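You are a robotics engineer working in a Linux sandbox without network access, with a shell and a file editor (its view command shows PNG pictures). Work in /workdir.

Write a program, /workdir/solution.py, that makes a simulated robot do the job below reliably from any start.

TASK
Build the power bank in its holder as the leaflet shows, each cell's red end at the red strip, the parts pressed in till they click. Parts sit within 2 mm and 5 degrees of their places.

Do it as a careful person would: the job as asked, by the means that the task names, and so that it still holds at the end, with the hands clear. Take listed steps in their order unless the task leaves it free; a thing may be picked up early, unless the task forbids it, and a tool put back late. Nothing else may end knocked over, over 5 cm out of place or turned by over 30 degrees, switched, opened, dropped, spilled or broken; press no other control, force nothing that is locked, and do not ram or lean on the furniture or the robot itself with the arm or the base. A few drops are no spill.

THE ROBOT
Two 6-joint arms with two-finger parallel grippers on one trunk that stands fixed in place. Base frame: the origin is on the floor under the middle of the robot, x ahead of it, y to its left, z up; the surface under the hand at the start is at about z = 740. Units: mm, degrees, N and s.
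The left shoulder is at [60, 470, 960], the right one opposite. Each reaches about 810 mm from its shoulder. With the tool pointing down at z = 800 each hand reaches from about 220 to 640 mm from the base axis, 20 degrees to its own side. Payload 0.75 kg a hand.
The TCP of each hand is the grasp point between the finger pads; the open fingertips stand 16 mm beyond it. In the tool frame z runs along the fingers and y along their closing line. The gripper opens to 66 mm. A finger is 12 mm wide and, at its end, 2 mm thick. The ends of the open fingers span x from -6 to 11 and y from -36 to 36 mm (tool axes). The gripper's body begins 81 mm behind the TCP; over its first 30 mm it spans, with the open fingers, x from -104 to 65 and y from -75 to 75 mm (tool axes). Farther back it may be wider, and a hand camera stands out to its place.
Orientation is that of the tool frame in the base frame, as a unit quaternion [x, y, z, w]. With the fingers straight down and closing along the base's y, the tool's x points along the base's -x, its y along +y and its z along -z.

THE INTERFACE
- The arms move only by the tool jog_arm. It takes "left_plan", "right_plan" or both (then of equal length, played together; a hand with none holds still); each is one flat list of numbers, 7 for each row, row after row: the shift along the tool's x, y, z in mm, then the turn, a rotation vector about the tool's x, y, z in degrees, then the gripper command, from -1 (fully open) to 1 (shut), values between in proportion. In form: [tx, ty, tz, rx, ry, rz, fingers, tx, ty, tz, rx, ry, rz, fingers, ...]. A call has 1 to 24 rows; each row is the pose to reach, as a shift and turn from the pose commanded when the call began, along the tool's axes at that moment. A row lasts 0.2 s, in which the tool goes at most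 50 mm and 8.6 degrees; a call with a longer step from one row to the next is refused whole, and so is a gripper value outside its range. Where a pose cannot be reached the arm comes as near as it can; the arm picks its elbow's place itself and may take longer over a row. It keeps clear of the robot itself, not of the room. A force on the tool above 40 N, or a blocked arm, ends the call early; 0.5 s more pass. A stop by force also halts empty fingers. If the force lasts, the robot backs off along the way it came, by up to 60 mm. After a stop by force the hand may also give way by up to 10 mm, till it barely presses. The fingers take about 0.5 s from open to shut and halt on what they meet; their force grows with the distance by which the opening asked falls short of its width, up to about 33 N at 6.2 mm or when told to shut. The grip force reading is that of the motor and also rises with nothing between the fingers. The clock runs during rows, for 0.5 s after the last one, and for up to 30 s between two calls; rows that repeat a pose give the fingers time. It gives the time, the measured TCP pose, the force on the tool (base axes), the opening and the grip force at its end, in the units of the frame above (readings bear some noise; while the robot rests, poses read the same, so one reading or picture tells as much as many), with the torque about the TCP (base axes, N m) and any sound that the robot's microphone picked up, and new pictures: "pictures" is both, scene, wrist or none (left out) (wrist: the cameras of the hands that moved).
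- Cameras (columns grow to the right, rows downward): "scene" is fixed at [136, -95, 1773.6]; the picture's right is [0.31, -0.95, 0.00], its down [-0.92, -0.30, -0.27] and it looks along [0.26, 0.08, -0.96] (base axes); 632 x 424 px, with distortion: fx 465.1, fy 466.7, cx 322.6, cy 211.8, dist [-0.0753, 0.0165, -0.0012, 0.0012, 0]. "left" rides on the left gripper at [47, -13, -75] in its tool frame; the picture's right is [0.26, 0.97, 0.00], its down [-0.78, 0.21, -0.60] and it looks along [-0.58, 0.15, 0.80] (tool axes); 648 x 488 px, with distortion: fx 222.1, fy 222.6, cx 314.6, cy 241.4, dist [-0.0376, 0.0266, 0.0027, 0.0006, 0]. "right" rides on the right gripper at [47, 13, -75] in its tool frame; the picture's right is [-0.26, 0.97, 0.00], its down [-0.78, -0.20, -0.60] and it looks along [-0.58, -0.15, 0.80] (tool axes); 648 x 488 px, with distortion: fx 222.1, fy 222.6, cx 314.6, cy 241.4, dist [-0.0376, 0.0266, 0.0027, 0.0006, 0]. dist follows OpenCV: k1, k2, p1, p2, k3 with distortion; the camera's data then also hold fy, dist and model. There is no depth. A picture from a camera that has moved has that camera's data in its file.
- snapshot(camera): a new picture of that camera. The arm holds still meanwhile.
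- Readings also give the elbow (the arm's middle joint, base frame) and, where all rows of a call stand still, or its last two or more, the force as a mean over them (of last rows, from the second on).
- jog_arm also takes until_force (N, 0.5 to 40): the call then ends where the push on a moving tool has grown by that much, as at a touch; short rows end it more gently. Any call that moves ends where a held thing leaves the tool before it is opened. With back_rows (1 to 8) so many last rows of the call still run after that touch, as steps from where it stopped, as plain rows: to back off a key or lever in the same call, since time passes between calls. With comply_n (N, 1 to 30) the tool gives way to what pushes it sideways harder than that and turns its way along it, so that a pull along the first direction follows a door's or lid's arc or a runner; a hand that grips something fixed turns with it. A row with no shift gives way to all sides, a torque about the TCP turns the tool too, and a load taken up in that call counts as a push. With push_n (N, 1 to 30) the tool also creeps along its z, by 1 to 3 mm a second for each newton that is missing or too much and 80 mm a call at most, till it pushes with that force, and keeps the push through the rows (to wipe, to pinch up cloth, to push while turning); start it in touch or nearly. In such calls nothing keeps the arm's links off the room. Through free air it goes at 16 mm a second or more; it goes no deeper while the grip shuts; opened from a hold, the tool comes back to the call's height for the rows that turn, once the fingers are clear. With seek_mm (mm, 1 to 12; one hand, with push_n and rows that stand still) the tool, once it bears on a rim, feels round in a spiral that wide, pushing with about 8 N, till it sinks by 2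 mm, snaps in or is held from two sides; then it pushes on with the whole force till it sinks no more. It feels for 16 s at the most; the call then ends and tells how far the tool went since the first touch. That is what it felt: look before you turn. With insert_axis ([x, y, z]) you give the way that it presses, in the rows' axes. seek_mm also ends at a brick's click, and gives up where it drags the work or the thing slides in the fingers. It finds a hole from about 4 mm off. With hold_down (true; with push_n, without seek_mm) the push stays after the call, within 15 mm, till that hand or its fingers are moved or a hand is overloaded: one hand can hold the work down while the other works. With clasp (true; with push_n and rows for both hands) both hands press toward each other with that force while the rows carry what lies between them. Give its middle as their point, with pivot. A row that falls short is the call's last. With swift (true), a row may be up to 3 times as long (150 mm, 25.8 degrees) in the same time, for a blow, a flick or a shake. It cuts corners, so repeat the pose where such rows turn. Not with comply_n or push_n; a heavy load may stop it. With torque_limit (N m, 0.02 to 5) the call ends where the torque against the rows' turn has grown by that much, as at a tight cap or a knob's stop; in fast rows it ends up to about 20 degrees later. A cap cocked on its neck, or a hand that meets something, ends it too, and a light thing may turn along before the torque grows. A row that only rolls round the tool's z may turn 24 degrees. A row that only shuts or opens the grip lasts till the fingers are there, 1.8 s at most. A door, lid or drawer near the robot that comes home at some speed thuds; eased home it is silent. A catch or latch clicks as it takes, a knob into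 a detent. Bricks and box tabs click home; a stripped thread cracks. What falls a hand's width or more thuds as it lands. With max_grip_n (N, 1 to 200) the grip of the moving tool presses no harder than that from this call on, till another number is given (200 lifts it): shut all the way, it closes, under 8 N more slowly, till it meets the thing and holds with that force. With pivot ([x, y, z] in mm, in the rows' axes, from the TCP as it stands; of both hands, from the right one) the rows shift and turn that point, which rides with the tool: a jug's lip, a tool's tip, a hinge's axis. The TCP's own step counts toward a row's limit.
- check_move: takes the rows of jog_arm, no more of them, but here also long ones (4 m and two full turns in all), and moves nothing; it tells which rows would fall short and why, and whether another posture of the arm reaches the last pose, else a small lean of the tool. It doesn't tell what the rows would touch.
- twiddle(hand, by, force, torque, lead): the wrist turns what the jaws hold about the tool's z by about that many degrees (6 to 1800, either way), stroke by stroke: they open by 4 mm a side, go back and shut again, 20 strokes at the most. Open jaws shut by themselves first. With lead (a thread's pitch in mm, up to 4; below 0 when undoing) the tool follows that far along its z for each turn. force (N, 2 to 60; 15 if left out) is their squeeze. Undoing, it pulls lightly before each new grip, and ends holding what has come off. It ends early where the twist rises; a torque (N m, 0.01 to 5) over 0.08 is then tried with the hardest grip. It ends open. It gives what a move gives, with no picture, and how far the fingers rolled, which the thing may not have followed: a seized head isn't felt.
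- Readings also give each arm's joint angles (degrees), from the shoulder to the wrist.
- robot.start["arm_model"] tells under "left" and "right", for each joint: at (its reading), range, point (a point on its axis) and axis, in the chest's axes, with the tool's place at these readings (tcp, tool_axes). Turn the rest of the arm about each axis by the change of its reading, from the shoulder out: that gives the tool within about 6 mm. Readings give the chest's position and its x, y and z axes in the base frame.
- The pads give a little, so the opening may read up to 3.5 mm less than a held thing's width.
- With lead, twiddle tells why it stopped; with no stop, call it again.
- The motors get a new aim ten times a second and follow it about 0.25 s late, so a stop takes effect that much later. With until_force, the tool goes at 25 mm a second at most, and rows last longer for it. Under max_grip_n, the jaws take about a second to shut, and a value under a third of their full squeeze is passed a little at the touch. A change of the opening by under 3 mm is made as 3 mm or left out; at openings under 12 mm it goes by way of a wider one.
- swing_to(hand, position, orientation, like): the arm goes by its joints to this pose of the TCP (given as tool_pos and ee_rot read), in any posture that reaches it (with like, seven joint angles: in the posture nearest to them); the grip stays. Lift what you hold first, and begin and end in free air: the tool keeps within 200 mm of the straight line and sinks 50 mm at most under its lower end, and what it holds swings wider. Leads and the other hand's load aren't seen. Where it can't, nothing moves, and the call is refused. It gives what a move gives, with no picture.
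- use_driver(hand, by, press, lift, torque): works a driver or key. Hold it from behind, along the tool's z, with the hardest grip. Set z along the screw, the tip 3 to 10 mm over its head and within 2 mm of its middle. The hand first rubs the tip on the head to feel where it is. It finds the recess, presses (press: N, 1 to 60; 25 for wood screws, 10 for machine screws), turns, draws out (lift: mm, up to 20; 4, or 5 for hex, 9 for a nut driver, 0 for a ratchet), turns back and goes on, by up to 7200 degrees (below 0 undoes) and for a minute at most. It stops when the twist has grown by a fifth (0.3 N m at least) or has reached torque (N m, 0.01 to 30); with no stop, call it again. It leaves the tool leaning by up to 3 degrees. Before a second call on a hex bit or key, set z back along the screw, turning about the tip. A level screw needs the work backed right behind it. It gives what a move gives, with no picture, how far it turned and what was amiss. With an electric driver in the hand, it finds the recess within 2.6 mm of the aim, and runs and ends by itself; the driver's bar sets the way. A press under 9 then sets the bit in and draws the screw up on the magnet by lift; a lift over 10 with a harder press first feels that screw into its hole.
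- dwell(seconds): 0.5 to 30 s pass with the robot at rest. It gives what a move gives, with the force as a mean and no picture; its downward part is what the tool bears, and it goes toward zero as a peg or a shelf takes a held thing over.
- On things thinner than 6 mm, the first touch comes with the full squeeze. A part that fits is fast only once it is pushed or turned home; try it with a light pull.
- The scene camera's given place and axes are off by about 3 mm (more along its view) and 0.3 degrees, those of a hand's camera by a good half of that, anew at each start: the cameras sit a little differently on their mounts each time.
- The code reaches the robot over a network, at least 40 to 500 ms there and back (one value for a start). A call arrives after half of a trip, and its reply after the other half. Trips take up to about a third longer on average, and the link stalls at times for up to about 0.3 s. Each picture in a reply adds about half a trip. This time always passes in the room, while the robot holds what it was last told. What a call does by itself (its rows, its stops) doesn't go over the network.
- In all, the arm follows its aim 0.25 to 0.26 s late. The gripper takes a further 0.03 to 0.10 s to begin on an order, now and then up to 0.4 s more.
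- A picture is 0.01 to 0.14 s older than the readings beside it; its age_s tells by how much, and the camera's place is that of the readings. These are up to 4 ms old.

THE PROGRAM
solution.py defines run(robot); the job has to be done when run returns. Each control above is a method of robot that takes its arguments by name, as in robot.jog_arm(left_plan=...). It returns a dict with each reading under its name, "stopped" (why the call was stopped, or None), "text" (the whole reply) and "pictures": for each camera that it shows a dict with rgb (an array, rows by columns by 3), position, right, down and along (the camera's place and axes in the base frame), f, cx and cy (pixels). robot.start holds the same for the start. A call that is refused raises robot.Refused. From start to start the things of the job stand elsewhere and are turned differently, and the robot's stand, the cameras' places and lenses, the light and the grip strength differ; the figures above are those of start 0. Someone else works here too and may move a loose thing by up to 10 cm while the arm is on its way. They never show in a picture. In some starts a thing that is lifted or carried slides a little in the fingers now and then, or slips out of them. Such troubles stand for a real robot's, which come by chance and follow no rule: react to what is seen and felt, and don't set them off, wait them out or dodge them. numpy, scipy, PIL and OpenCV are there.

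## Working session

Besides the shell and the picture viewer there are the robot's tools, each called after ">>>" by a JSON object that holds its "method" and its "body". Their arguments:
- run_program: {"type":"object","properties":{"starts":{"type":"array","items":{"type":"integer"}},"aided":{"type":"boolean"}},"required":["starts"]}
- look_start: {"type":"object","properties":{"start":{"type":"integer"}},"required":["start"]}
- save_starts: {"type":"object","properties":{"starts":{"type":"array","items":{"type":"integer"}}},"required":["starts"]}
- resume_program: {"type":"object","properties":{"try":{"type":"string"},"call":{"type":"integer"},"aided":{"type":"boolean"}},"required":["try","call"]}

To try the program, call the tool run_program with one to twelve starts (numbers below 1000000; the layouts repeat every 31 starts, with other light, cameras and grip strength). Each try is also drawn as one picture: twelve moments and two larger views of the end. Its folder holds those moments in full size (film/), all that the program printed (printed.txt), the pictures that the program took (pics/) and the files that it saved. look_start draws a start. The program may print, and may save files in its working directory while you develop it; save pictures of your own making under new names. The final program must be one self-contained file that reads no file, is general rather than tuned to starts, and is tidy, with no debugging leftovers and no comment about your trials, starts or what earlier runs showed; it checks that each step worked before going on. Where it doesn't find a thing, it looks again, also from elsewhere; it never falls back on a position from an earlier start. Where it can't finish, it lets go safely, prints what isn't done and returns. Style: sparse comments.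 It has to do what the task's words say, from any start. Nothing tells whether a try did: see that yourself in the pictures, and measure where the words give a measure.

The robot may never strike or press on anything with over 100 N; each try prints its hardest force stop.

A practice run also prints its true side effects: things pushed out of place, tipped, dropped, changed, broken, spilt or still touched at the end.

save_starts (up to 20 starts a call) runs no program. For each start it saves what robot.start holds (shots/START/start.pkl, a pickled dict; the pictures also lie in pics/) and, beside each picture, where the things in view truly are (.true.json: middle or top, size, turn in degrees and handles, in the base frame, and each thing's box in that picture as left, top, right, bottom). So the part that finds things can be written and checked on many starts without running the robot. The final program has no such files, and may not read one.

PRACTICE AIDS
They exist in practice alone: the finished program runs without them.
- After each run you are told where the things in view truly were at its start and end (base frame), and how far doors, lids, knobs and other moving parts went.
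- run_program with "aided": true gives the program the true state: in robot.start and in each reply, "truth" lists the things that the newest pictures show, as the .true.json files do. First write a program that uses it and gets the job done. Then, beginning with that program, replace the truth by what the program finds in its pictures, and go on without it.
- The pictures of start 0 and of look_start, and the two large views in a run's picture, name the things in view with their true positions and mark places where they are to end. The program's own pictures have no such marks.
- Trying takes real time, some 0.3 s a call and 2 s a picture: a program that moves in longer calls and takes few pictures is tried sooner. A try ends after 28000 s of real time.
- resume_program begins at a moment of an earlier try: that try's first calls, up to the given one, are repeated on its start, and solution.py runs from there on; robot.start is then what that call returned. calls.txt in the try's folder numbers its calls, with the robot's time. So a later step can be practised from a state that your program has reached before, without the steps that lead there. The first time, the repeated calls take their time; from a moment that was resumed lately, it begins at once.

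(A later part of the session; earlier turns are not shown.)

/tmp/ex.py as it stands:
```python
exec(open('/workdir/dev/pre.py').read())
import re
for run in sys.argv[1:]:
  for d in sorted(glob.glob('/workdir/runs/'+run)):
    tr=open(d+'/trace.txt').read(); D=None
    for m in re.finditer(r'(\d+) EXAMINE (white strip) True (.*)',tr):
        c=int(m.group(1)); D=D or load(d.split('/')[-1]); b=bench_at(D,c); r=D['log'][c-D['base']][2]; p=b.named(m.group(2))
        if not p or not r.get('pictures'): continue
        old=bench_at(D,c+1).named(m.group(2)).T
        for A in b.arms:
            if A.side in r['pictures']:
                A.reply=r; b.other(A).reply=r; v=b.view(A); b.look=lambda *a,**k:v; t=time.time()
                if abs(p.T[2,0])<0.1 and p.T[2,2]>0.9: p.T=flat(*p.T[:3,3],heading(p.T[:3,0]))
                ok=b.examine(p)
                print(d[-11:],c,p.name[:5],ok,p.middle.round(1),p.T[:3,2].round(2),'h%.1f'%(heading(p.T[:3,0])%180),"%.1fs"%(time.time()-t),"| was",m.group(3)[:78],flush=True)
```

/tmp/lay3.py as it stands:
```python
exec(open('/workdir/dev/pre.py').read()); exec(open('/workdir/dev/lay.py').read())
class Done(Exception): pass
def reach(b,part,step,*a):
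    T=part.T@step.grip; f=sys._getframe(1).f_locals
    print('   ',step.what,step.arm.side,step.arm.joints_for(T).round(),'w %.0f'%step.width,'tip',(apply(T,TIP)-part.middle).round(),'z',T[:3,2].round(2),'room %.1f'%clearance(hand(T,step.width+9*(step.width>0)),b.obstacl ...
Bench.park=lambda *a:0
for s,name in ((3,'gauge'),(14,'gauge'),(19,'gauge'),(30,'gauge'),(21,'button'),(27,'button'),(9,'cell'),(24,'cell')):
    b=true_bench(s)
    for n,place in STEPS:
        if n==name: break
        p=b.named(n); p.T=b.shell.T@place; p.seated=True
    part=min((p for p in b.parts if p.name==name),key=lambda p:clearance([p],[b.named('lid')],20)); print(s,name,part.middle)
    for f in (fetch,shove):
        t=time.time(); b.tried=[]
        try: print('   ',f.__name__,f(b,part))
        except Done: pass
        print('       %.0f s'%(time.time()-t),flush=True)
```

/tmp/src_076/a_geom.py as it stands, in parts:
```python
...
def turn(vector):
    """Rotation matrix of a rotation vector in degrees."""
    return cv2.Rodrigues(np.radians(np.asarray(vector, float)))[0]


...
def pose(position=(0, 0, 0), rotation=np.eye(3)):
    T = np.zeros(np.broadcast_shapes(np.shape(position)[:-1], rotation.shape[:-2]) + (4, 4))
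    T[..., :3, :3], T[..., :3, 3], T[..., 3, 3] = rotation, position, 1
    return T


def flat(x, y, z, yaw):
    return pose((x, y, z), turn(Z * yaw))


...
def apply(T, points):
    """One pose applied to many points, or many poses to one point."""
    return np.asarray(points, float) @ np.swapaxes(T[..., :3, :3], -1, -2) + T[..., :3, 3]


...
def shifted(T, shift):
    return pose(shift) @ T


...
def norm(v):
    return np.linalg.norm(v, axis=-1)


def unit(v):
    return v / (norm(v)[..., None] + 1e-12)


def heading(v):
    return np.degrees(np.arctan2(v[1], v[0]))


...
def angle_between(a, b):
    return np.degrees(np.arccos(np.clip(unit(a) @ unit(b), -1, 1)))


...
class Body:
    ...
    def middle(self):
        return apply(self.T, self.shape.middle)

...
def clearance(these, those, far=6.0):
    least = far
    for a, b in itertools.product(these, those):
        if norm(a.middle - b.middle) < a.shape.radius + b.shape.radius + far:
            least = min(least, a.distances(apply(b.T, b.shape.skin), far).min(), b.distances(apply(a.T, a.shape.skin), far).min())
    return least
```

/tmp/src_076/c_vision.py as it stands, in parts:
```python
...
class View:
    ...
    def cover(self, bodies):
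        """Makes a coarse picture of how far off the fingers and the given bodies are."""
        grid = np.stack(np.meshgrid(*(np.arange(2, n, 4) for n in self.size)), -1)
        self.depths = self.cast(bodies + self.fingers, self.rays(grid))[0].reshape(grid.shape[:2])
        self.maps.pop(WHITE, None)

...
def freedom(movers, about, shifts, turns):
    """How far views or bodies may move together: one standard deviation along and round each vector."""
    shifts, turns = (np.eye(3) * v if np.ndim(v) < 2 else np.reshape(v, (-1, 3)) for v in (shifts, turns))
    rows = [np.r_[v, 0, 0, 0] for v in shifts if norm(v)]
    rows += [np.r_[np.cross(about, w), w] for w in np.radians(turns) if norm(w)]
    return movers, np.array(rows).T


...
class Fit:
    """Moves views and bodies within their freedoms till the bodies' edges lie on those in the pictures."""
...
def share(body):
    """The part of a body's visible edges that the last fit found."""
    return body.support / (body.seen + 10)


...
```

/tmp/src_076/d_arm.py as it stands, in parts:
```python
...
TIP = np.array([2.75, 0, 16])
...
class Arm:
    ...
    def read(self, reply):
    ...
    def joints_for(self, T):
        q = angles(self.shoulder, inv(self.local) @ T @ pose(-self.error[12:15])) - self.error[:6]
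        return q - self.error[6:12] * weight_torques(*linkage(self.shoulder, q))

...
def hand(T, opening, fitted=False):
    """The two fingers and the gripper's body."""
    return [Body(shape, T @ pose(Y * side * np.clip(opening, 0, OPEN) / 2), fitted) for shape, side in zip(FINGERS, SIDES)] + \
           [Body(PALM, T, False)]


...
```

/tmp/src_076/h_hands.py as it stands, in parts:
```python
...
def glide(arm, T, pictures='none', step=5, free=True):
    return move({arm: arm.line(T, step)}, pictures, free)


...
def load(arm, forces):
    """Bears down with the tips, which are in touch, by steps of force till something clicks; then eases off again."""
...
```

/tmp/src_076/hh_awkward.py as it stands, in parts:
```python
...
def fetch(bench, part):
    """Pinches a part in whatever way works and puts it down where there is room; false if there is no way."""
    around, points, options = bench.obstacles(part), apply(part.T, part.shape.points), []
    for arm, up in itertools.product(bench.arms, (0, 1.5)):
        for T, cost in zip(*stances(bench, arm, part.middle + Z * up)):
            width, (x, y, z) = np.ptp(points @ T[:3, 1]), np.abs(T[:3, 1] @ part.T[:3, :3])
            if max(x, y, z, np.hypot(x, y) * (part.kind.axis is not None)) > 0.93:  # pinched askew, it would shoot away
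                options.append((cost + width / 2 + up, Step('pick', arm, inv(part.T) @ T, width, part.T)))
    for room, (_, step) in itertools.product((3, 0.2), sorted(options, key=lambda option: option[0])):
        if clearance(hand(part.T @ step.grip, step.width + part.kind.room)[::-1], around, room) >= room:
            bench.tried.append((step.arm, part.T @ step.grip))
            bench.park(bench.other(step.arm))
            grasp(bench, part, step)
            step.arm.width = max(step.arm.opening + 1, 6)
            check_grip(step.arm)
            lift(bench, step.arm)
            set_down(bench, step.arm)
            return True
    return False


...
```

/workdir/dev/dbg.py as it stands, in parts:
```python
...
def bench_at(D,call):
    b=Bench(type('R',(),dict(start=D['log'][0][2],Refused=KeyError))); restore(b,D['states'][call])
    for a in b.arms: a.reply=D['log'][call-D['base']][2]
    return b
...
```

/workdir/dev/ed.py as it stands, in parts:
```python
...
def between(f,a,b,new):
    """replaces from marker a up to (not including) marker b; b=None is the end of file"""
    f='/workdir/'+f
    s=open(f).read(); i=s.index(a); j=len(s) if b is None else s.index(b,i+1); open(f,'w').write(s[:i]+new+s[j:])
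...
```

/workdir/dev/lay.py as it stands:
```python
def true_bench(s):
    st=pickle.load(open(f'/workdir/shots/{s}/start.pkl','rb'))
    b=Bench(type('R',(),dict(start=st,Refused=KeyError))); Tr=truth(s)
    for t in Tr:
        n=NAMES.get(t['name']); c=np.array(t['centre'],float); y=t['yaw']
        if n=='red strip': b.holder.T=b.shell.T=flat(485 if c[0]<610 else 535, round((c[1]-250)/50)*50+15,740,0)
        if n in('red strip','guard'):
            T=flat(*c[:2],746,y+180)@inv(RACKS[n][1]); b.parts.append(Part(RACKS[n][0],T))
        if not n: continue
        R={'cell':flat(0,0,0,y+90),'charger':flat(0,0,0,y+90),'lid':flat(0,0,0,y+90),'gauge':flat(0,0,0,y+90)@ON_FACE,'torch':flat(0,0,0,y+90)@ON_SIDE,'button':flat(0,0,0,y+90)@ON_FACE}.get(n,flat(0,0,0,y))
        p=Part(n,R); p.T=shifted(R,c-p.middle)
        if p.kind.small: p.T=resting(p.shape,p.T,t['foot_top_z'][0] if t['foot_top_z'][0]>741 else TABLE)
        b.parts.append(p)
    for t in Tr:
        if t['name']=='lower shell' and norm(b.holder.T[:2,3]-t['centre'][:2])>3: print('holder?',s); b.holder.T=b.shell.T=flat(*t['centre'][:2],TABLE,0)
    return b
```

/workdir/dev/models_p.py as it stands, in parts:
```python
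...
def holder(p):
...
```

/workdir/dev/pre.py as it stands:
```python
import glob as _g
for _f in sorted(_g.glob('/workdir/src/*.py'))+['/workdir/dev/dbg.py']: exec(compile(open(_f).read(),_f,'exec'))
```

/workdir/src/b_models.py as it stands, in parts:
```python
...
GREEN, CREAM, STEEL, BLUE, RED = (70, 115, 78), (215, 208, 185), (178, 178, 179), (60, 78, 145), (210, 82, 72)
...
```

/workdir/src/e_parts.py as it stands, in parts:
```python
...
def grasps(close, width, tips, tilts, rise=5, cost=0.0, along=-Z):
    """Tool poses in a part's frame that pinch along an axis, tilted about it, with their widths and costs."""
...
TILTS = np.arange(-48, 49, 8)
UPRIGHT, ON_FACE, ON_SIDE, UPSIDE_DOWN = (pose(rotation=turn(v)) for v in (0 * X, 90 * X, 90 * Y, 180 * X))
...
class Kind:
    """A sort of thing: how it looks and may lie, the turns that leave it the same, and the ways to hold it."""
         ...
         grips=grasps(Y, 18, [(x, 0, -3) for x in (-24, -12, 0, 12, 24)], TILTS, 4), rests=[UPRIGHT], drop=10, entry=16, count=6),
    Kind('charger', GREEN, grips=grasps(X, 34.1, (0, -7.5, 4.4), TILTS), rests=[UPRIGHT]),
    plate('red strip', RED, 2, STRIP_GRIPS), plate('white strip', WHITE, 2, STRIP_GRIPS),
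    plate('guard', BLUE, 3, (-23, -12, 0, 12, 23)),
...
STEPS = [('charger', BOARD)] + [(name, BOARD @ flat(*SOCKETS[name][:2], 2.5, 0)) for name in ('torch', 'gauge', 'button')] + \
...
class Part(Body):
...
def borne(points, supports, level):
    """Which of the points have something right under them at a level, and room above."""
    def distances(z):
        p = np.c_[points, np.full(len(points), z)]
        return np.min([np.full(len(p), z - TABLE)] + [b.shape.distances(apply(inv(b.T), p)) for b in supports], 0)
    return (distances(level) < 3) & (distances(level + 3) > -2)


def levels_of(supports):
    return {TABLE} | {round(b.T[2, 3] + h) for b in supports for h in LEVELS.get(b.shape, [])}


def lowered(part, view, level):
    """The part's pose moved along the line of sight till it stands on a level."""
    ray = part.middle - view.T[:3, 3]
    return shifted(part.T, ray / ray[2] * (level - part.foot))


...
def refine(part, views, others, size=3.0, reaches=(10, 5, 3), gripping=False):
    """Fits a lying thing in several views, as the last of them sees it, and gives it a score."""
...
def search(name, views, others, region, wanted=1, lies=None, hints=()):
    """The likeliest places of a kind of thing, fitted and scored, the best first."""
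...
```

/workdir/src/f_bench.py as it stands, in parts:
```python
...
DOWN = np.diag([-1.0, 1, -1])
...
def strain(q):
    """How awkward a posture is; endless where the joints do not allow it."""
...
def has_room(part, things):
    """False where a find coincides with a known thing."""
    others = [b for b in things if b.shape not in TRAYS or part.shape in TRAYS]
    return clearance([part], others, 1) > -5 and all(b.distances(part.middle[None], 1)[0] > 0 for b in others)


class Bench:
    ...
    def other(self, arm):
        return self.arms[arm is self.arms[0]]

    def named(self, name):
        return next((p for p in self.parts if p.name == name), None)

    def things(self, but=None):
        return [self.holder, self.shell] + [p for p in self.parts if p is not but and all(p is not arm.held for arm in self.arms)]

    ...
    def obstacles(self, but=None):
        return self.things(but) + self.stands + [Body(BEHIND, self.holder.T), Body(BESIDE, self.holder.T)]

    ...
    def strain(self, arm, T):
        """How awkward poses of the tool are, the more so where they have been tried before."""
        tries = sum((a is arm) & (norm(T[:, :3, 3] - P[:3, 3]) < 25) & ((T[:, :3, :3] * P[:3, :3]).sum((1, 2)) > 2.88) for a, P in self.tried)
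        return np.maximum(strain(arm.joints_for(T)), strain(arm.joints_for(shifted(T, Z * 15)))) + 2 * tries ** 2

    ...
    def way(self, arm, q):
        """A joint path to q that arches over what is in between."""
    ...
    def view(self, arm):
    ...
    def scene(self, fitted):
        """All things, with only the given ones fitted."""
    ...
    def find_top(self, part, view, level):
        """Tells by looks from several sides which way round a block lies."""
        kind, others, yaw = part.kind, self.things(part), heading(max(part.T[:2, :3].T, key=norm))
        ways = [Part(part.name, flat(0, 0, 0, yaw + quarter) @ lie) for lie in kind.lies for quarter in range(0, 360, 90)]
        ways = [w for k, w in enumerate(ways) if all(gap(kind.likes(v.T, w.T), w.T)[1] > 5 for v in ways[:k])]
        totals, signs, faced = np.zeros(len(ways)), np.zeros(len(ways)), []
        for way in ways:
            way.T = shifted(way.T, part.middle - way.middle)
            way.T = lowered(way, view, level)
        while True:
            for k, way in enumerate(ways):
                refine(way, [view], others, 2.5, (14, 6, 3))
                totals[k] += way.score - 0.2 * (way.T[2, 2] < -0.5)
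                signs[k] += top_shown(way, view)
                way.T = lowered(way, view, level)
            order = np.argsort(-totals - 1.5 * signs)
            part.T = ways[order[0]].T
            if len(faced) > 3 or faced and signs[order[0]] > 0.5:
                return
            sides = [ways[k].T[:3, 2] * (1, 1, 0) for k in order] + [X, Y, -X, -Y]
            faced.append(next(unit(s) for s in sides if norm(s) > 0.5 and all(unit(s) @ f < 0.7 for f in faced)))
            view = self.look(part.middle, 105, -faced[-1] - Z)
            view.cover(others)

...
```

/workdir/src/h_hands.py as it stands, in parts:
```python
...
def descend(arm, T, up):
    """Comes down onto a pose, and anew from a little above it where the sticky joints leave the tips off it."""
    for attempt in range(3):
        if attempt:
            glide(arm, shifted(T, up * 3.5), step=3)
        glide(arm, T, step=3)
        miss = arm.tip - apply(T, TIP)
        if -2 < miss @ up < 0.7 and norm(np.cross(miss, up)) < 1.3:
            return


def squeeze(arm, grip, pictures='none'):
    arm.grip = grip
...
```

View /tmp/v.png

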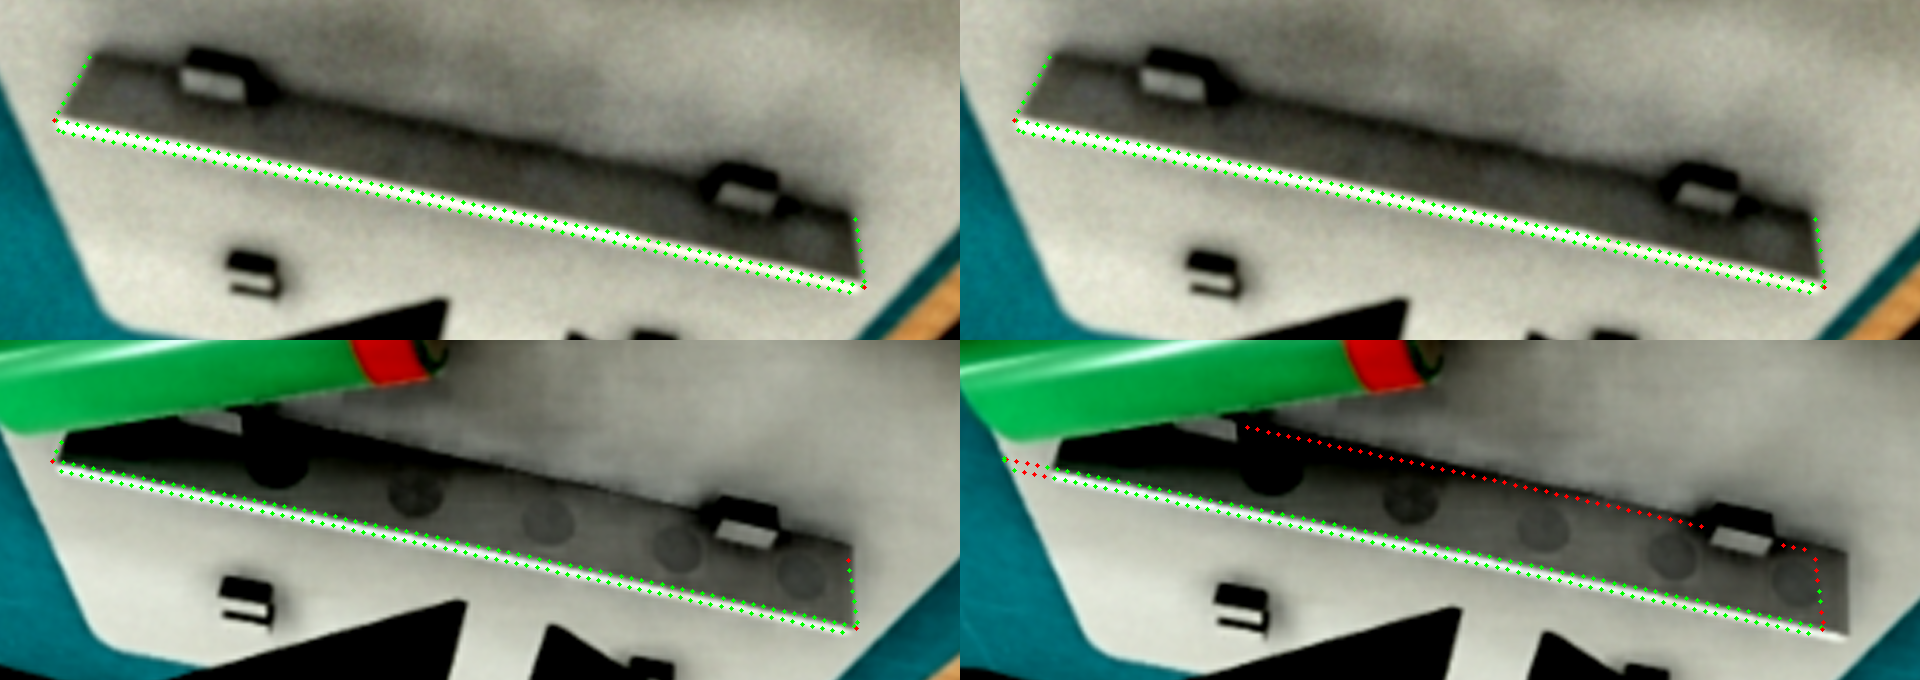

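```bash
cd /workdir; ./e <<'EOF'
between(F,"""        if not found or not has_room(found[0], [p for p in self.parts if p.seated and""","""        if part.name in ('torch', 'gauge'):
            self.find_top""","""        if found and 'strip' in part.name:  # its contacts look alike
            found = search(part.name, [view], others, None, hints=[found[0].T @ pose(X * shift) for shift in (0, -22, 22, -44, 44)])
        if not found or not has_room(found[0], [p for p in self.parts if p.seated and p.name == part.name]):
            return False
        part.T = found[0].T
        level = min((z for z in levels_of(others) if borne(part.middle[None, :2], others, z)[0]), key=lambda z: abs(z - part.foot), default=part.foot)
        if kind.small or (kind.thin or part.name == 'cell') and abs(part.T[2, 0]) < 0.04 and part.foot < level + 6 * kind.thin:
            part.T = lowered(part, view, level)
        if kind.thin:  # little but its ends tells where it is lengthwise
            Fit([(view, self.scene([part]))], [freedom([part], part.middle, [part.T[:3, 0] * 12], 0)], (36,))
            refine(part, [view], others, 1.5, (5, 3))
""")
EOF
sed -i 's/(white strip)/(white strip|red strip|guard)/' /tmp/ex.py; python /tmp/ex.py '076*' '075*' '071*' '067*9' '066*9' 2>&1 | awk '$3=="white" || NR%5==0' | cut -c1-160
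```

```text
076_start57 293 white True [545.7 250.1 754.2] [-0. -0.  1.] h90.0 0.9s | was [545.9 250.  754. ] z[ 0. -0.  1.] h90 true [551 251 754] t0 y-90 746-763
076_start62 314 red s True [572.1 157.5 754. ] [-0.  0.  1.] h90.7 0.6s | was [572.1 157.5 753.9] z[-0.    0.01  1.  ] h90 true [578 150 754] t0 y-90 746-76
076_start62 369 white True [523.3 159.5 756. ] [-0.    0.01  1.  ] h90.4 0.9s | was [526.6 168.3 752.6] z[0.01 0.08 1.  ] h86 true [532 150 754] t0 y-90 746-763
076_start65 325 white True [585.9 193.1 754.5] [-0. -0.  1.] h89.4 0.8s | was [585.9 192.7 754.6] z[-0.   -0.01  1.  ] h90 true [581 201 754] t0 y-90 746-76
076_start68 297 guard True [ 609.4 -227.3  752.7] [ 0. -0.  1.] h95.4 0.4s | was [ 609.5 -227.3  752.6] z[ 0. -0.  1.] h95 true [ 611 -222  754] t0 y-84 746-76
076_start68 395 white True [603.4 197.6 754.1] [ 0. -0.  1.] h93.2 0.8s | was [603.5 197.4 754. ] z[ 0. -0.  1.] h93 true [601 204 754] t0 y-86 746-763
075_start27 465 white True [563.5 209.4 754.3] [-0. -0.  1.] h89.2 0.9s | was [559.4 210.8 758.5] z[ 0.   -0.03  1.  ] h91 true [568 207 754] t0 y-91 746-76
075_start28 357 white True [564.3 179.2 754.8] [ 0. -0.  1.] h92.7 0.8s | was [564.3 178.8 754.8] z[ 0.   -0.01  1.  ] h93 true [556 191 754] t0 y-86 746-76
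075_start29 238 red s True [635.6 188.5 754.9] [-0. -0.  1.] h87.9 0.7s | was [635.8 188.4 754.7] z[-0.   -0.01  1.  ] h88 true [640 187 754] t0 y-92 746-76
075_start29 280 white True [591.  189.9 754.8] [-0. -0.  1.] h87.5 0.8s | was [591.  189.7 754.8] z[-0. -0.  1.] h88 true [595 188 754] t0 y-93 746-763
075_start30 520 white True [585.  252.2 754.7] [-0. -0.  1.] h90.0 1.0s | was [582.1 252.3 757.9] z[ 0.   -0.04  1.  ] h92 true [583 251 754] t0 y-90 746-76
/075_start7 289 guard True [ 529.5 -245.4  754. ] [0. 0. 1.] h73.0 0.5s | was [ 529.5 -245.4  754. ] z[0. 0. 1.] h73 true [ 524 -246  754] t0 y-107 746-763
/075_start7 389 white True [599.3 204.1 754.8] [0. 0. 1.] h89.0 0.8s | was [599.2 204.  755.3] z[-0. -0.  1.] h89 true [593 204 754] t0 y-91 746-763
071_start17 391 white True [541.3 243.9 753.4] [ 0. -0.  1.] h92.8 1.0s | was [541.3 243.8 753.6] z[ 0. -0.  1.] h93 true [543 245 754] t0 y-87 746-763
071_start18 405 white True [580.2  94.  746.2] [-1.  0.  0.] h89.8 0.7s | was [579.8  93.9 746.6] z[-1.    0.    0.03] h-90 true [577  95 747] t90 y-90 746-
071_start18 406 white True [579.3  95.  746.6] [-1.    0.02  0.  ] h89.0 1.2s | was [578.9  94.5 746.8] z[-1.    0.    0.01] h-90 true [577  95 747] t90 y-90 74
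071_start18 407 white True [580.3  94.5 746. ] [-1.    0.02  0.  ] h88.8 1.0s | was [578.7  94.1 746.7] z[-1.    0.01  0.02] h-91 true [577  95 747] t90 y-90 74
071_start18 408 white True [580.3  94.7 746. ] [-1.    0.02  0.  ] h89.0 1.1s | was [578.8  94.3 746.7] z[-1.    0.01  0.02] h-90 true [577  95 747] t90 y-90 74
071_start20 399 white True [534.9 252.8 754.2] [-0.  0.  1.] h90.3 0.9s | was [535.6 253.3 753.6] z[ 0. -0.  1.] h90 true [532 250 754] t0 y-90 746-763
071_start22 290 guard True [ 632.7 -204.1  753.2] [0. 0. 1.] h87.4 0.4s | was [ 632.8 -204.1  753.1] z[0. 0. 1.] h87 true [ 633 -205  754] t0 y-93 746-763
071_start22 376 white True [579.2 250.2 754.2] [-0.  0.  1.] h90.2 0.9s | was [579.2 250.  754.3] z[ 0.   -0.01  1.  ] h91 true [581 250 754] t0 y-90 746-76
071_start23 367 red s True [601.  201.3 754.4] [-0. -0.  1.] h88.9 0.6s | was [601.2 201.3 754.2] z[-0. -0.  1.] h89 true [599 194 754] t0 y-92 746-763
071_start23 407 white True [555.5 202.4 753.5] [0. 0. 1.] h89.0 0.8s | was [555.5 201.4 753.6] z[ 0.   -0.02  1.  ] h90 true [553 195 754] t0 y-92 746-76
071_start25 454 white True [573.6 352.3 752.8] [ 0. -0.  1.] h90.4 0.8s | was [573.9 330.3 752.7] z[ 0.   -0.01  1.  ] h91 true [581 350 754] t0 y-90 746-76
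071_start25 567 white True [450.4  73.5 750.3] [-0.  0.  1.] h90.7 0.7s | was [450.   73.5 750.6] z[ 0. -0.  1.] h-89 true [456  71 748] t0 y90 740-757
/067_start9 392 white True [538.2 190.5 754.2] [-0.  0.  1.] h92.5 0.9s | was [538.1 190.2 754.1] z[ 0. -0.  1.] h93 true [532 186 754] t10 y-88 746-763
/066_start9 360 red s True [582.8 191.9 754.5] [ 0. -0.  1.] h92.5 0.9s | was [582.8 191.9 754.6] z[ 0. -0.  1.] h93 true [577 188 754] t0 y-88 746-763
/066_start9 399 white True [538.3 190.2 753.8] [-0.  0.  1.] h92.7 1.5s | was [538.3 190.1 753.8] z[ 0. -0.  1.] h93 true [532 186 754] t10 y-88 746-763
```

```bash
cd /workdir; cat > /tmp/ex3.py <<'EOF'
exec(open('/workdir/dev/pre.py').read())
run,c='076_start62',369
D=load(run); b=bench_at(D,c); r=D['log'][c-D['base']][2]; p=b.named('white strip'); others=b.things(p)
A=next(A for A in b.arms if A.side in r['pictures']); A.reply=r; b.other(A).reply=r; v=b.view(A); v.cover(others)
p.T=flat(*p.T[:3,3],heading(p.T[:3,0]))
def show(s): print(s,p.middle.round(1),p.T[:3,2].round(3),'%.1f'%heading(p.T[:3,0]),'%.2f'%share(p))
show('start'); middle=p.middle
found = search(p.name, [v], others, lambda q: norm((q - middle)[:, :2]) < 25 + p.shape.radius / 2, hints=[p.T])
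for f in found: print('  ',f.middle.round(1),f.T[:3,2].round(3),'%.2f'%f.score)
found = search(p.name, [v], others, None, hints=[found[0].T @ pose(X * shift) for shift in (0, -22, 22, -44, 44)])
for f in found: print('    ',f.middle.round(1),f.T[:3,2].round(3),'%.2f'%f.score)
p.T=found[0].T; show('found'); p.T=lowered(p,v,746); show('lowered')
for reach in (36,20,12):
    T=p.T; f=Fit([(v, b.scene([p]))], [freedom([p], p.middle, [p.T[:3, 0] * 12], 0)], (reach,)); show('1d %d'%reach)
    m=f.matches[0]; i=np.abs(m['J'][:,0])>5; print(np.c_[m['J'][i,0],m['miss'][i][:,:2],m['quality'][i][:,:2]].round(1)[::6])
refine(p,[v],others,1.5,(5,3)); show('end')
EOF
python /tmp/ex3.py
```

```text
start [526.6 167.6 752.6] [0. 0. 1.] -93.9 0.00
   [527.1 164.4 752.7] [-0.    0.01  1.  ] 0.71
     [524.6 162.8 754.5] [-0.    0.01  1.  ] 0.88
     [525.3 183.1 753.9] [-0.    0.01  1.  ] 0.78
     [526.2 144.7 753.8] [-0.    0.01  1.  ] 0.74
     [524.9 119.1 754.7] [-0.    0.01  1.  ] 0.67
found [524.6 162.8 754.5] [-0.    0.01  1.  ] -89.6 0.00
lowered [524.3 162.8 754.9] [-0.    0.01  1.  ] -89.6 0.00
1d 36 [524.3 159.  754.9] [-0.    0.01  1.  ] -89.6 0.90
[[-18.8  25.4  -9.    0.3   0.3]
 [-18.4  -4.5 -29.1   0.8   0.6]
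 [-17.9  -4.4 -25.3   0.9   0.2]
 [-23.4   0.   37.    0.8   0.5]
 [-22.8  -0.1  -5.9   0.8   0.1]
 [-22.2   1.   -2.8   0.7   0.6]]
1d 20 [524.3 158.8 754.9] [-0.    0.01  1.  ] -89.6 0.93
[[-19.  -10.3 -14.5   0.6   0.3]
 [-18.6  -4.1  12.7   0.8   0.1]
 [-18.1  -4.    8.    0.9   0.1]
 [-23.3   0.4  -7.9   0.8   0. ]
 [-22.8   0.4 -14.4   0.8   0.1]
 [-22.2   0.8   5.    0.8   0.3]]
1d 12 [524.3 158.9 754.9] [-0.    0.01  1.  ] -89.6 0.93
[[-19.1 -10.5   1.9   0.6   0. ]
 [-18.6  -4.3   3.8   0.8   0.1]
 [-18.1  -4.1   7.8   0.9   0.1]
 [-23.3   0.3  -8.2   0.8   0. ]
 [-22.8   0.4  -7.8   0.8   0. ]
 [-22.2   0.5  -9.3   0.8   0.2]]
end [523.3 159.6 756.1] [-0.    0.01  1.  ] -89.6 0.92
```

```bash
cd /workdir; ./e <<'EOF'
sub(F,"[part.T[:3, 0] * 12], 0)], (36,))","[12 * part.T[:3, 0], 3 * unit(middle - view.T[:3, 3])], 0)], (36, 10))")
EOF
python /tmp/ex.py '076*' '075*' '071*' '067*9' '066*9' 2>&1 | awk '$3=="white" || NR%7==0' | cut -c1-130
```

```text
076_start57 293 white True [545.8 250.1 754.1] [-0. -0.  1.] h90.0 0.9s | was [545.9 250.  754. ] z[ 0. -0.  1.] h90 true [551 251
076_start62 369 white True [525.8 157.7 753.6] [-0.    0.01  1.  ] h90.4 1.0s | was [526.6 168.3 752.6] z[0.01 0.08 1.  ] h86 true
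076_start65 231 guard True [ 628.7 -237.6  753.8] [-0.  0.  1.] h94.8 0.4s | was [ 628.6 -237.6  754.1] z[-0.    0.01  1.  ] h95 t
076_start65 325 white True [585.9 193.1 754.5] [-0. -0.  1.] h89.4 0.8s | was [585.9 192.7 754.6] z[-0.   -0.01  1.  ] h90 true [5
076_start68 395 white True [603.5 197.6 753.9] [ 0. -0.  1.] h93.2 0.8s | was [603.5 197.4 754. ] z[ 0. -0.  1.] h93 true [601 204
075_start27 422 red s True [609.  208.4 754.8] [-0. -0.  1.] h89.2 0.7s | was [609.3 208.3 754.5] z[-0.   -0.01  1.  ] h90 true [6
075_start27 465 white True [563.5 209.4 754.3] [-0. -0.  1.] h89.2 0.9s | was [559.4 210.8 758.5] z[ 0.   -0.03  1.  ] h91 true [5
075_start28 357 white True [564.3 179.2 754.8] [ 0. -0.  1.] h92.7 0.8s | was [564.3 178.8 754.8] z[ 0.   -0.01  1.  ] h93 true [5
075_start29 280 white True [591.  189.9 754.8] [0. 0. 1.] h87.5 0.7s | was [591.  189.7 754.8] z[-0. -0.  1.] h88 true [595 188 75
075_start30 520 white True [584.9 252.2 754.7] [-0. -0.  1.] h90.0 0.8s | was [582.1 252.3 757.9] z[ 0.   -0.04  1.  ] h92 true [5
/075_start7 389 white True [594.9 201.1 759.1] [0. 0. 1.] h89.0 0.7s | was [599.2 204.  755.3] z[-0. -0.  1.] h89 true [593 204 75
071_start17 205 guard True [ 523.8 -187.6  753.1] [0. 0. 1.] h88.6 0.4s | was [ 523.8 -187.5  753.1] z[0.   0.01 1.  ] h88 true [ 
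071_start17 391 white True [541.4 243.9 753.3] [ 0. -0.  1.] h92.8 0.9s | was [541.3 243.8 753.6] z[ 0. -0.  1.] h93 true [543 245
071_start18 405 white True [580.2  94.  746.2] [-1.  0.  0.] h89.8 0.7s | was [579.8  93.9 746.6] z[-1.    0.    0.03] h-90 true [
071_start18 406 white True [579.4  95.  746.6] [-1.    0.02  0.  ] h89.0 1.2s | was [578.9  94.5 746.8] z[-1.    0.    0.01] h-90 
071_start18 407 white True [580.8  94.6 745.7] [-1.    0.02  0.  ] h88.8 1.0s | was [578.7  94.1 746.7] z[-1.    0.01  0.02] h-91 
071_start18 408 white True [580.8  94.8 745.8] [-1.    0.02  0.  ] h89.0 1.2s | was [578.8  94.3 746.7] z[-1.    0.01  0.02] h-90 
071_start20 399 white True [535.9 253.4 753.2] [-0.  0.  1.] h90.3 0.9s | was [535.6 253.3 753.6] z[ 0. -0.  1.] h90 true [532 250
071_start22 376 white True [579.2 250.2 754.2] [ 0. -0.  1.] h90.2 1.0s | was [579.2 250.  754.3] z[ 0.   -0.01  1.  ] h91 true [5
071_start23 407 white True [555.6 202.4 753.4] [-0. -0.  1.] h89.0 0.9s | was [555.5 201.4 753.6] z[ 0.   -0.02  1.  ] h90 true [5
071_start25 454 white True [573.8 352.4 752.7] [ 0. -0.  1.] h90.4 0.8s | was [573.9 330.3 752.7] z[ 0.   -0.01  1.  ] h91 true [5
071_start25 567 white True [450.2  73.5 750.4] [-0.  0.  1.] h90.6 0.6s | was [450.   73.5 750.6] z[ 0. -0.  1.] h-89 true [456  7
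/067_start9 392 white True [534.2 187.1 758. ] [-0.  0.  1.] h92.5 0.9s | was [538.1 190.2 754.1] z[ 0. -0.  1.] h93 true [532 186
/066_start9 399 white True [534.  186.6 758.6] [ 0. -0.  1.] h92.7 1.4s | was [538.3 190.1 753.8] z[ 0. -0.  1.] h93 true [532 186
```

```bash
cd /workdir; ./e <<'EOF'
between(F,"""        if kind.thin:  # little but its ends""","""        if part.name in ('torch', 'gauge'):
            self.find_top""","""        if kind.thin:
            part.T = max((fit_ends(part.name, T, view, others, depth) for T in (part.T, found[0].T) for depth in (0.5, 3)), key=lambda p: p.score).T
""")
sub(E,"""def top_shown(""","""def fit_ends(name, T, view, others, depth):
    \"\"\"A plate slid lengthwise and along the line of sight till its ends fit, which are too short to count in a general fit.\"\"\"
    part = Part(name, T)
    part.fitted = True
    Fit([(view, [part] + others)], [freedom([part], part.middle, [12 * T[:3, 0], depth * unit(part.middle - view.T[:3, 3])], 0)], (36, 10))
    refine(part, [view], others, 1.5, (5, 3))
    return part


def top_shown(""")
EOF
sed -n '/def examine/,/return True/p' src/f_bench.py; python /tmp/ex.py '076*' '075*' '071*' '067*9' '066*9' 2>&1 | awk '$3=="white" || NR%7==0' | cut -c1-130
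```

```text
    def examine(self, part):
        """Looks closely at a part, from several sides where its top has to be told; false if it is not there."""
        kind, others, middle = part.kind, self.things(part), part.middle
        facing = part.T[:3, 1] * (1, 1, 0) * np.sign(part.T[0, 1]) * kind.thin
        view = self.look(middle, 105 + part.shape.radius / 2, facing - Z)
        found = search(part.name, [view], others, lambda p: norm((p - middle)[:, :2]) < 25 + part.shape.radius / 2, hints=[part.T])
        if found and 'strip' in part.name:  # its contacts look alike
            found = search(part.name, [view], others, None, hints=[found[0].T @ pose(X * shift) for shift in (0, -22, 22, -44, 44)])
        if not found or not has_room(found[0], [p for p in self.parts if p.seated and p.name == part.name]):
            return False
        part.T = found[0].T
        level = min((z for z in levels_of(others) if borne(part.middle[None, :2], others, z)[0]), key=lambda z: abs(z - part.foot), default=part.foot)
        if kind.small or (kind.thin or part.name == 'cell') and abs(part.T[2, 0]) < 0.04 and part.foot < level + 6 * kind.thin:
            part.T = lowered(part, view, level)
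        if kind.thin:
            part.T = max((fit_ends(part.name, T, view, others, depth) for T in (part.T, found[0].T) for depth in (0.5, 3)), key=lambda p: p.score).T
        if part.name in ('torch', 'gauge'):
            self.find_top(part, view, level)
        return True
076_start57 293 white True [545.8 250.1 754.1] [-0. -0.  1.] h90.0 1.0s | was [545.9 250.  754. ] z[ 0. -0.  1.] h90 true [551 251
076_start62 369 white True [525.8 157.7 753.5] [-0.    0.01  1.  ] h90.4 1.1s | was [526.6 168.3 752.6] z[0.01 0.08 1.  ] h86 true
076_start65 231 guard True [ 628.7 -237.6  753.8] [-0.  0.  1.] h94.8 0.5s | was [ 628.6 -237.6  754.1] z[-0.    0.01  1.  ] h95 t
076_start65 325 white True [585.9 193.1 754.5] [-0. -0.  1.] h89.4 1.0s | was [585.9 192.7 754.6] z[-0.   -0.01  1.  ] h90 true [5
076_start68 395 white True [603.5 197.6 754. ] [ 0. -0.  1.] h93.2 0.9s | was [603.5 197.4 754. ] z[ 0. -0.  1.] h93 true [601 204
075_start27 422 red s True [609.  208.4 754.9] [-0. -0.  1.] h89.2 0.8s | was [609.3 208.3 754.5] z[-0.   -0.01  1.  ] h90 true [6
075_start27 465 white True [563.5 209.4 754.3] [-0. -0.  1.] h89.2 1.0s | was [559.4 210.8 758.5] z[ 0.   -0.03  1.  ] h91 true [5
075_start28 357 white True [564.3 179.2 754.8] [ 0. -0.  1.] h92.7 0.9s | was [564.3 178.8 754.8] z[ 0.   -0.01  1.  ] h93 true [5
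075_start29 280 white True [591.  189.9 754.8] [0. 0. 1.] h87.5 0.8s | was [591.  189.7 754.8] z[-0. -0.  1.] h88 true [595 188 75
075_start30 520 white True [585.  252.1 754.7] [-0. -0.  1.] h90.0 0.9s | was [582.1 252.3 757.9] z[ 0.   -0.04  1.  ] h92 true [5
/075_start7 389 white True [594.9 201.2 759. ] [0. 0. 1.] h89.0 0.9s | was [599.2 204.  755.3] z[-0. -0.  1.] h89 true [593 204 75
071_start17 205 guard True [ 523.8 -187.6  753.1] [0. 0. 1.] h88.6 0.5s | was [ 523.8 -187.5  753.1] z[0.   0.01 1.  ] h88 true [ 
071_start17 391 white True [541.4 243.9 753.4] [ 0. -0.  1.] h92.8 1.0s | was [541.3 243.8 753.6] z[ 0. -0.  1.] h93 true [543 245
071_start18 405 white True [580.2  94.  746.2] [-1.  0.  0.] h89.8 0.7s | was [579.8  93.9 746.6] z[-1.    0.    0.03] h-90 true [
071_start18 406 white True [579.3  95.  746.6] [-1.    0.02  0.  ] h89.0 1.3s | was [578.9  94.5 746.8] z[-1.    0.    0.01] h-90 
071_start18 407 white True [580.8  94.6 745.7] [-1.    0.02  0.  ] h88.8 1.0s | was [578.7  94.1 746.7] z[-1.    0.01  0.02] h-91 
071_start18 408 white True [580.8  94.8 745.8] [-1.    0.02  0.  ] h89.0 1.1s | was [578.8  94.3 746.7] z[-1.    0.01  0.02] h-90 
071_start20 399 white True [535.8 253.4 753.3] [-0.  0.  1.] h90.3 1.0s | was [535.6 253.3 753.6] z[ 0. -0.  1.] h90 true [532 250
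071_start22 376 white True [579.2 250.2 754.2] [ 0. -0.  1.] h90.2 1.0s | was [579.2 250.  754.3] z[ 0.   -0.01  1.  ] h91 true [5
071_start23 407 white True [555.6 202.4 753.5] [0. 0. 1.] h89.0 1.0s | was [555.5 201.4 753.6] z[ 0.   -0.02  1.  ] h90 true [553 
071_start25 454 white True [573.7 352.3 752.7] [ 0. -0.  1.] h90.4 0.9s | was [573.9 330.3 752.7] z[ 0.   -0.01  1.  ] h91 true [5
071_start25 567 white True [450.2  73.5 750.4] [-0.  0.  1.] h90.7 0.8s | was [450.   73.5 750.6] z[ 0. -0.  1.] h-89 true [456  7
/067_start9 392 white True [537.8 190.1 754.4] [-0.  0.  1.] h92.5 1.0s | was [538.1 190.2 754.1] z[ 0. -0.  1.] h93 true [532 186
/066_start9 399 white True [538.  190.  754.3] [-0.  0.  1.] h92.6 1.5s | was [538.3 190.1 753.8] z[ 0. -0.  1.] h93 true [532 186
```

```bash
cd /workdir; ./e <<'EOF'
K='src/hh_awkward.py'
sub(F,"""            part.T = max((fit_ends(part.name, T, view, others, depth) for T in (part.T, found[0].T) for depth in (0.5, 3)), key=lambda p: p.score).T
""","""            fits = [fit_ends(part.name, T, view, others, depth) for T in (part.T, found[0].T) for depth in (0.5, 3)]
            part.T = max(fits, key=lambda fit: fit.score - 0.02 * abs(fit.foot - level)).T
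""")
# find_top: only ways whose outline fits may be told by their top
sub(F,"totals, signs, faced = np.zeros(len(ways)), np.zeros(len(ways)), []","(totals, outlines, signs), faced = np.zeros((3, len(ways))), []")
sub(F,"""                signs[k] += top_shown(way, view)
                way.T = lowered(way, view, level)
""","""                outlines[k] += share(way)
                signs[k] += top_shown(way, view)
                way.T = lowered(way, view, level)
            signs[outlines < 0.8 * outlines.max()] = 0  # a face in deep shade may look like the display
""")
# charger: one socket of the two, and its edges to pick it up where that is out of reach
sub(E,"""    Kind('charger', GREEN, grips=grasps(X, 34.1, (0, -7.5, 4.4), TILTS), rests=[UPRIGHT]),
""","""    Kind('charger', GREEN, grips=grasps(X, 12.35, (10.9, -7.5, 4.4), TILTS) + grasps(Y, 29.6, [(x, 0, 1) for x in (-10, 10)], TILTS, 5, 8),
         rests=[UPRIGHT]),
""")
sub(H,"""        if -2 < miss @ up < 0.7 and norm(np.cross(miss, up)) < 1.3:
            return
""","""        if -2 < miss @ up < 0.7 and norm(np.cross(miss, up)) < 1.3:
            return
    if miss @ up > 1:
        glide(arm, shifted(T, -up), step=3, free=False)
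""")
sub(K,"""    for arm, up in itertools.product(bench.arms, (0, 1.5)):""","""    for arm, up in itertools.product(bench.arms, np.arange(0, min(part.middle[2] - part.foot - 0.5, 5), 1.5)):""")
EOF
python /tmp/ex.py '075*7' '076*62' '067*9' 2>&1 | awk '$3=="white"' | cut -c1-130; python /tmp/lay3.py 2>&1 | grep -v " s$" | cut -c1-200
```

```text
075_start27 465 white True [563.5 209.4 754.3] [-0. -0.  1.] h89.2 1.0s | was [559.4 210.8 758.5] z[ 0.   -0.03  1.  ] h91 true [5
/075_start7 389 white True [599.2 204.1 755.1] [0. 0. 1.] h89.0 0.9s | was [599.2 204.  755.3] z[-0. -0.  1.] h89 true [593 204 75
076_start62 369 white True [525.8 157.7 753.5] [-0.    0.01  1.  ] h90.4 1.0s | was [526.6 168.3 752.6] z[0.01 0.08 1.  ] h86 true
/067_start9 392 white True [537.8 190.1 754.4] [-0.  0.  1.] h92.5 1.0s | was [538.1 190.2 754.1] z[ 0. -0.  1.] h93 true [532 186
3 gauge [644.  -74.  745.4]
    pick right [34. 67. 43.  0. 34. 15.] w 18 tip [0. 0. 0.] z [ 0.49  0.33 -0.81] room 3.3 None
    shove right [ 31.  65.  48.  22.  32. 146.] w 0 tip [0. 0. 7.] z [ 0.41  0.48 -0.78] room 6.0 [-37.5  -64.95   0.  ]
14 gauge [614.  -45.  745.4]
    pick right [37. 63. 53. -0. 25.  0.] w 30 tip [0. 0. 0.] z [ 0.5   0.38 -0.78] room 5.8 None
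    shove right [ 34.  64.  48.  19.  35. 149.] w 0 tip [0. 0. 7.] z [ 0.36  0.47 -0.81] room 6.0 [-51.96 -30.     0.  ]
19 gauge [624.  -18.  745.4]
    fetch False
    shove right [39. 67. 43.  0. 27. 15.] w 0 tip [0. 0. 7.] z [ 0.52  0.42 -0.74] room 4.3 [ -7.5  -12.99   0.  ]
30 gauge [642.   64.  745.4]
    pick left [-38.  68.  43.  21.  34. -32.] w 21 tip [0. 0. 0.] z [ 0.59 -0.21 -0.78] room 3.3 None
    shove left [-31.  65.  48. -26.  29.  37.] w 0 tip [0. 0. 7.] z [ 0.43 -0.51 -0.74] room 6.0 [-37.5   64.95   0.  ]
21 button [625.   34.  744.5]
    pick left [-41.  69.  40.  20.  35. -46.] w 14 tip [0. 0. 0.] z [ 0.58 -0.24 -0.78] room 3.6 None
    shove left [-38.  65.  49.  -0.  24.   0.] w 0 tip [ 0. -0.  6.] z [ 0.53 -0.41 -0.74] room 6.0 [ 0. 45.  0.]
27 button [652.  -74.  744.5]
    pick right [ 30.  68.  43.  21.  33. 147.] w 17 tip [0. 0. 0.] z [ 0.41  0.47 -0.78] room 5.2 None
    shove right [ 30.  66.  46.  26.  30. -37.] w 0 tip [ 0. -0.  6.] z [ 0.44  0.5  -0.74] room 5.4 [-37.5  -64.95   0.  ]
9 cell [322.  35. 749.]
    pick left [ -52.   42.   88.  -23.   46. -112.] w 67 tip [ 0. -0.  0.] z [-0.15 -0.27 -0.95] room 3.2 None
    shove left [ -58.   35.  102.  -21.   30. -128.] w 0 tip [-40.   5.  -2.] z [-0.01 -0.31 -0.95] room 4.6 [74.99  1.31 -0.  ]
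24 cell [417. 156. 749.]
    pick left [ -41.   40.   88.    0.   52. -105.] w 66 tip [0. 0. 0.] z [ 0.  0. -1.] room 3.3 None
    shove left [ -36.   31.  109.  -22.   32. -111.] w 0 tip [-35.  21.  -2.] z [ 0.01 -0.26 -0.97] room 6.0 [ 27.82 -11.24  -0.  ]
```

```bash
cd /workdir; cat > /tmp/g2.py <<'EOF'
exec(open('/workdir/dev/pre.py').read()); exec(open('/workdir/dev/lay.py').read())
ST=np.array([turn(Z * swing) @ turn(-Y * tilt) @ DOWN @ turn(Z * roll) for roll in range(0, 360, 5) for tilt in range(30, 50, 1) for swing in range(-45, 46, 5)])
for seated in (2,0):
    b=true_bench(19)
    for n,place in STEPS[:seated]:
        p=b.named(n); p.T=b.shell.T@place; p.seated=True
    part=b.named('gauge'); pts=apply(part.T,part.shape.points); around=b.obstacles(part); print('seated',seated,b.holder.T[:3,3])
    for arm in b.arms:
      for up in (1.5,4.5):
        R = turn(Z * heading(part.middle - arm.shoulder)) @ ST
        T=pose(part.middle+Z*up-R@TIP,R); q=arm.joints_for(T); c=strain(q)
        al=np.abs(T[:,:3,1]@part.T[:3,:3]).max(1)
        ok=np.flatnonzero((al>0.93)&(np.abs(T[:,2,1])<0.25)&(c<40)); rooms=np.array([clearance(hand(T[k],np.ptp(pts@T[k,:3,1])+9)[::-1],around) for k in ok])
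        print(arm.side,up,len(ok))
        for j in np.argsort(-rooms)[:3]:
            k=ok[j]; H=hand(T[k],35); print('   ',q[k].round(),'strain %.0f'%c[k],'al %.2f'%al[k],'lean %.2f'%T[k,2,1],'tilt %.0f'%angle_between(T[k,:3,2],-Z),'room %.1f'%rooms[j],[(getattr(o,'name','h/s'),round(clearance(H,[o],10),1)) for o in around if clearance(H,[o],10)<8])
EOF
python /tmp/g2.py
```

```text
seated 2 [535. -35. 740.]
left 1.5 0
left 4.5 0
right 1.5 296
    [ 38.  69.  41.   8.  30. -22.] strain 5 al 0.95 lean -0.11 tilt 41 room -1.9 [('h/s', np.float64(2.7)), ('h/s', np.float64(-1.9)), ('charger', np.float64(5.3)), ('torch', np.float64(-1.5))]
    [ 38.  69.  41.   8.  30. -17.] strain 5 al 0.94 lean -0.06 tilt 41 room -2.7 [('h/s', np.float64(4.5)), ('h/s', np.float64(-0.3)), ('charger', np.float64(5.8)), ('torch', np.float64(-2.7))]
    [ 38.  68.  43.   9.  28. -23.] strain 4 al 0.95 lean -0.12 tilt 42 room -3.0 [('h/s', np.float64(2.2)), ('h/s', np.float64(-2.7)), ('charger', np.float64(3.9)), ('torch', np.float64(-3.0))]
right 4.5 338
    [ 38.  69.  39.   7.  32. -16.] strain 7 al 0.94 lean -0.06 tilt 40 room 0.7 [('h/s', np.float64(6.6)), ('h/s', np.float64(1.8)), ('torch', np.float64(0.7))]
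    [ 36.  69.  39.  15.  32. -33.] strain 6 al 0.97 lean -0.11 tilt 41 room -0.2 [('h/s', np.float64(4.5)), ('h/s', np.float64(0.2)), ('charger', np.float64(5.9)), ('torch', np.float64(0.0))]
    [ 38.  69.  41.   8.  30. -22.] strain 5 al 0.95 lean -0.11 tilt 41 room -0.2 [('h/s', np.float64(4.5)), ('h/s', np.float64(0.2)), ('charger', np.float64(7.2)), ('torch', np.float64(0.5))]
seated 0 [535. -35. 740.]
left 1.5 0
left 4.5 0
right 1.5 296
    [ 36.  69.  41.  17.  30. -24.] strain 5 al 0.94 lean 0.00 tilt 42 room 0.5 [('h/s', np.float64(5.1)), ('h/s', np.float64(0.5))]
    [ 36.  68.  43.  19.  28. -26.] strain 4 al 0.94 lean 0.00 tilt 43 room -0.6 [('h/s', np.float64(4.1)), ('h/s', np.float64(-0.6))]
    [ 38.  69.  41.   8.  30. -17.] strain 5 al 0.94 lean -0.06 tilt 41 room -1.3 [('h/s', np.float64(4.5)), ('h/s', np.float64(-0.3))]
right 4.5 338
    [ 36.  69.  39.  15.  32. -23.] strain 7 al 0.94 lean 0.00 tilt 41 room 2.4 [('h/s', np.float64(7.2)), ('h/s', np.float64(2.8))]
    [ 36.  69.  41.  17.  30. -24.] strain 5 al 0.94 lean 0.00 tilt 42 room 2.2 [('h/s', np.float64(7.0)), ('h/s', np.float64(2.2))]
    [ 38.  69.  39.   7.  32. -16.] strain 7 al 0.94 lean -0.06 tilt 40 room 1.3 [('h/s', np.float64(6.6)), ('h/s', np.float64(1.8))]
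```

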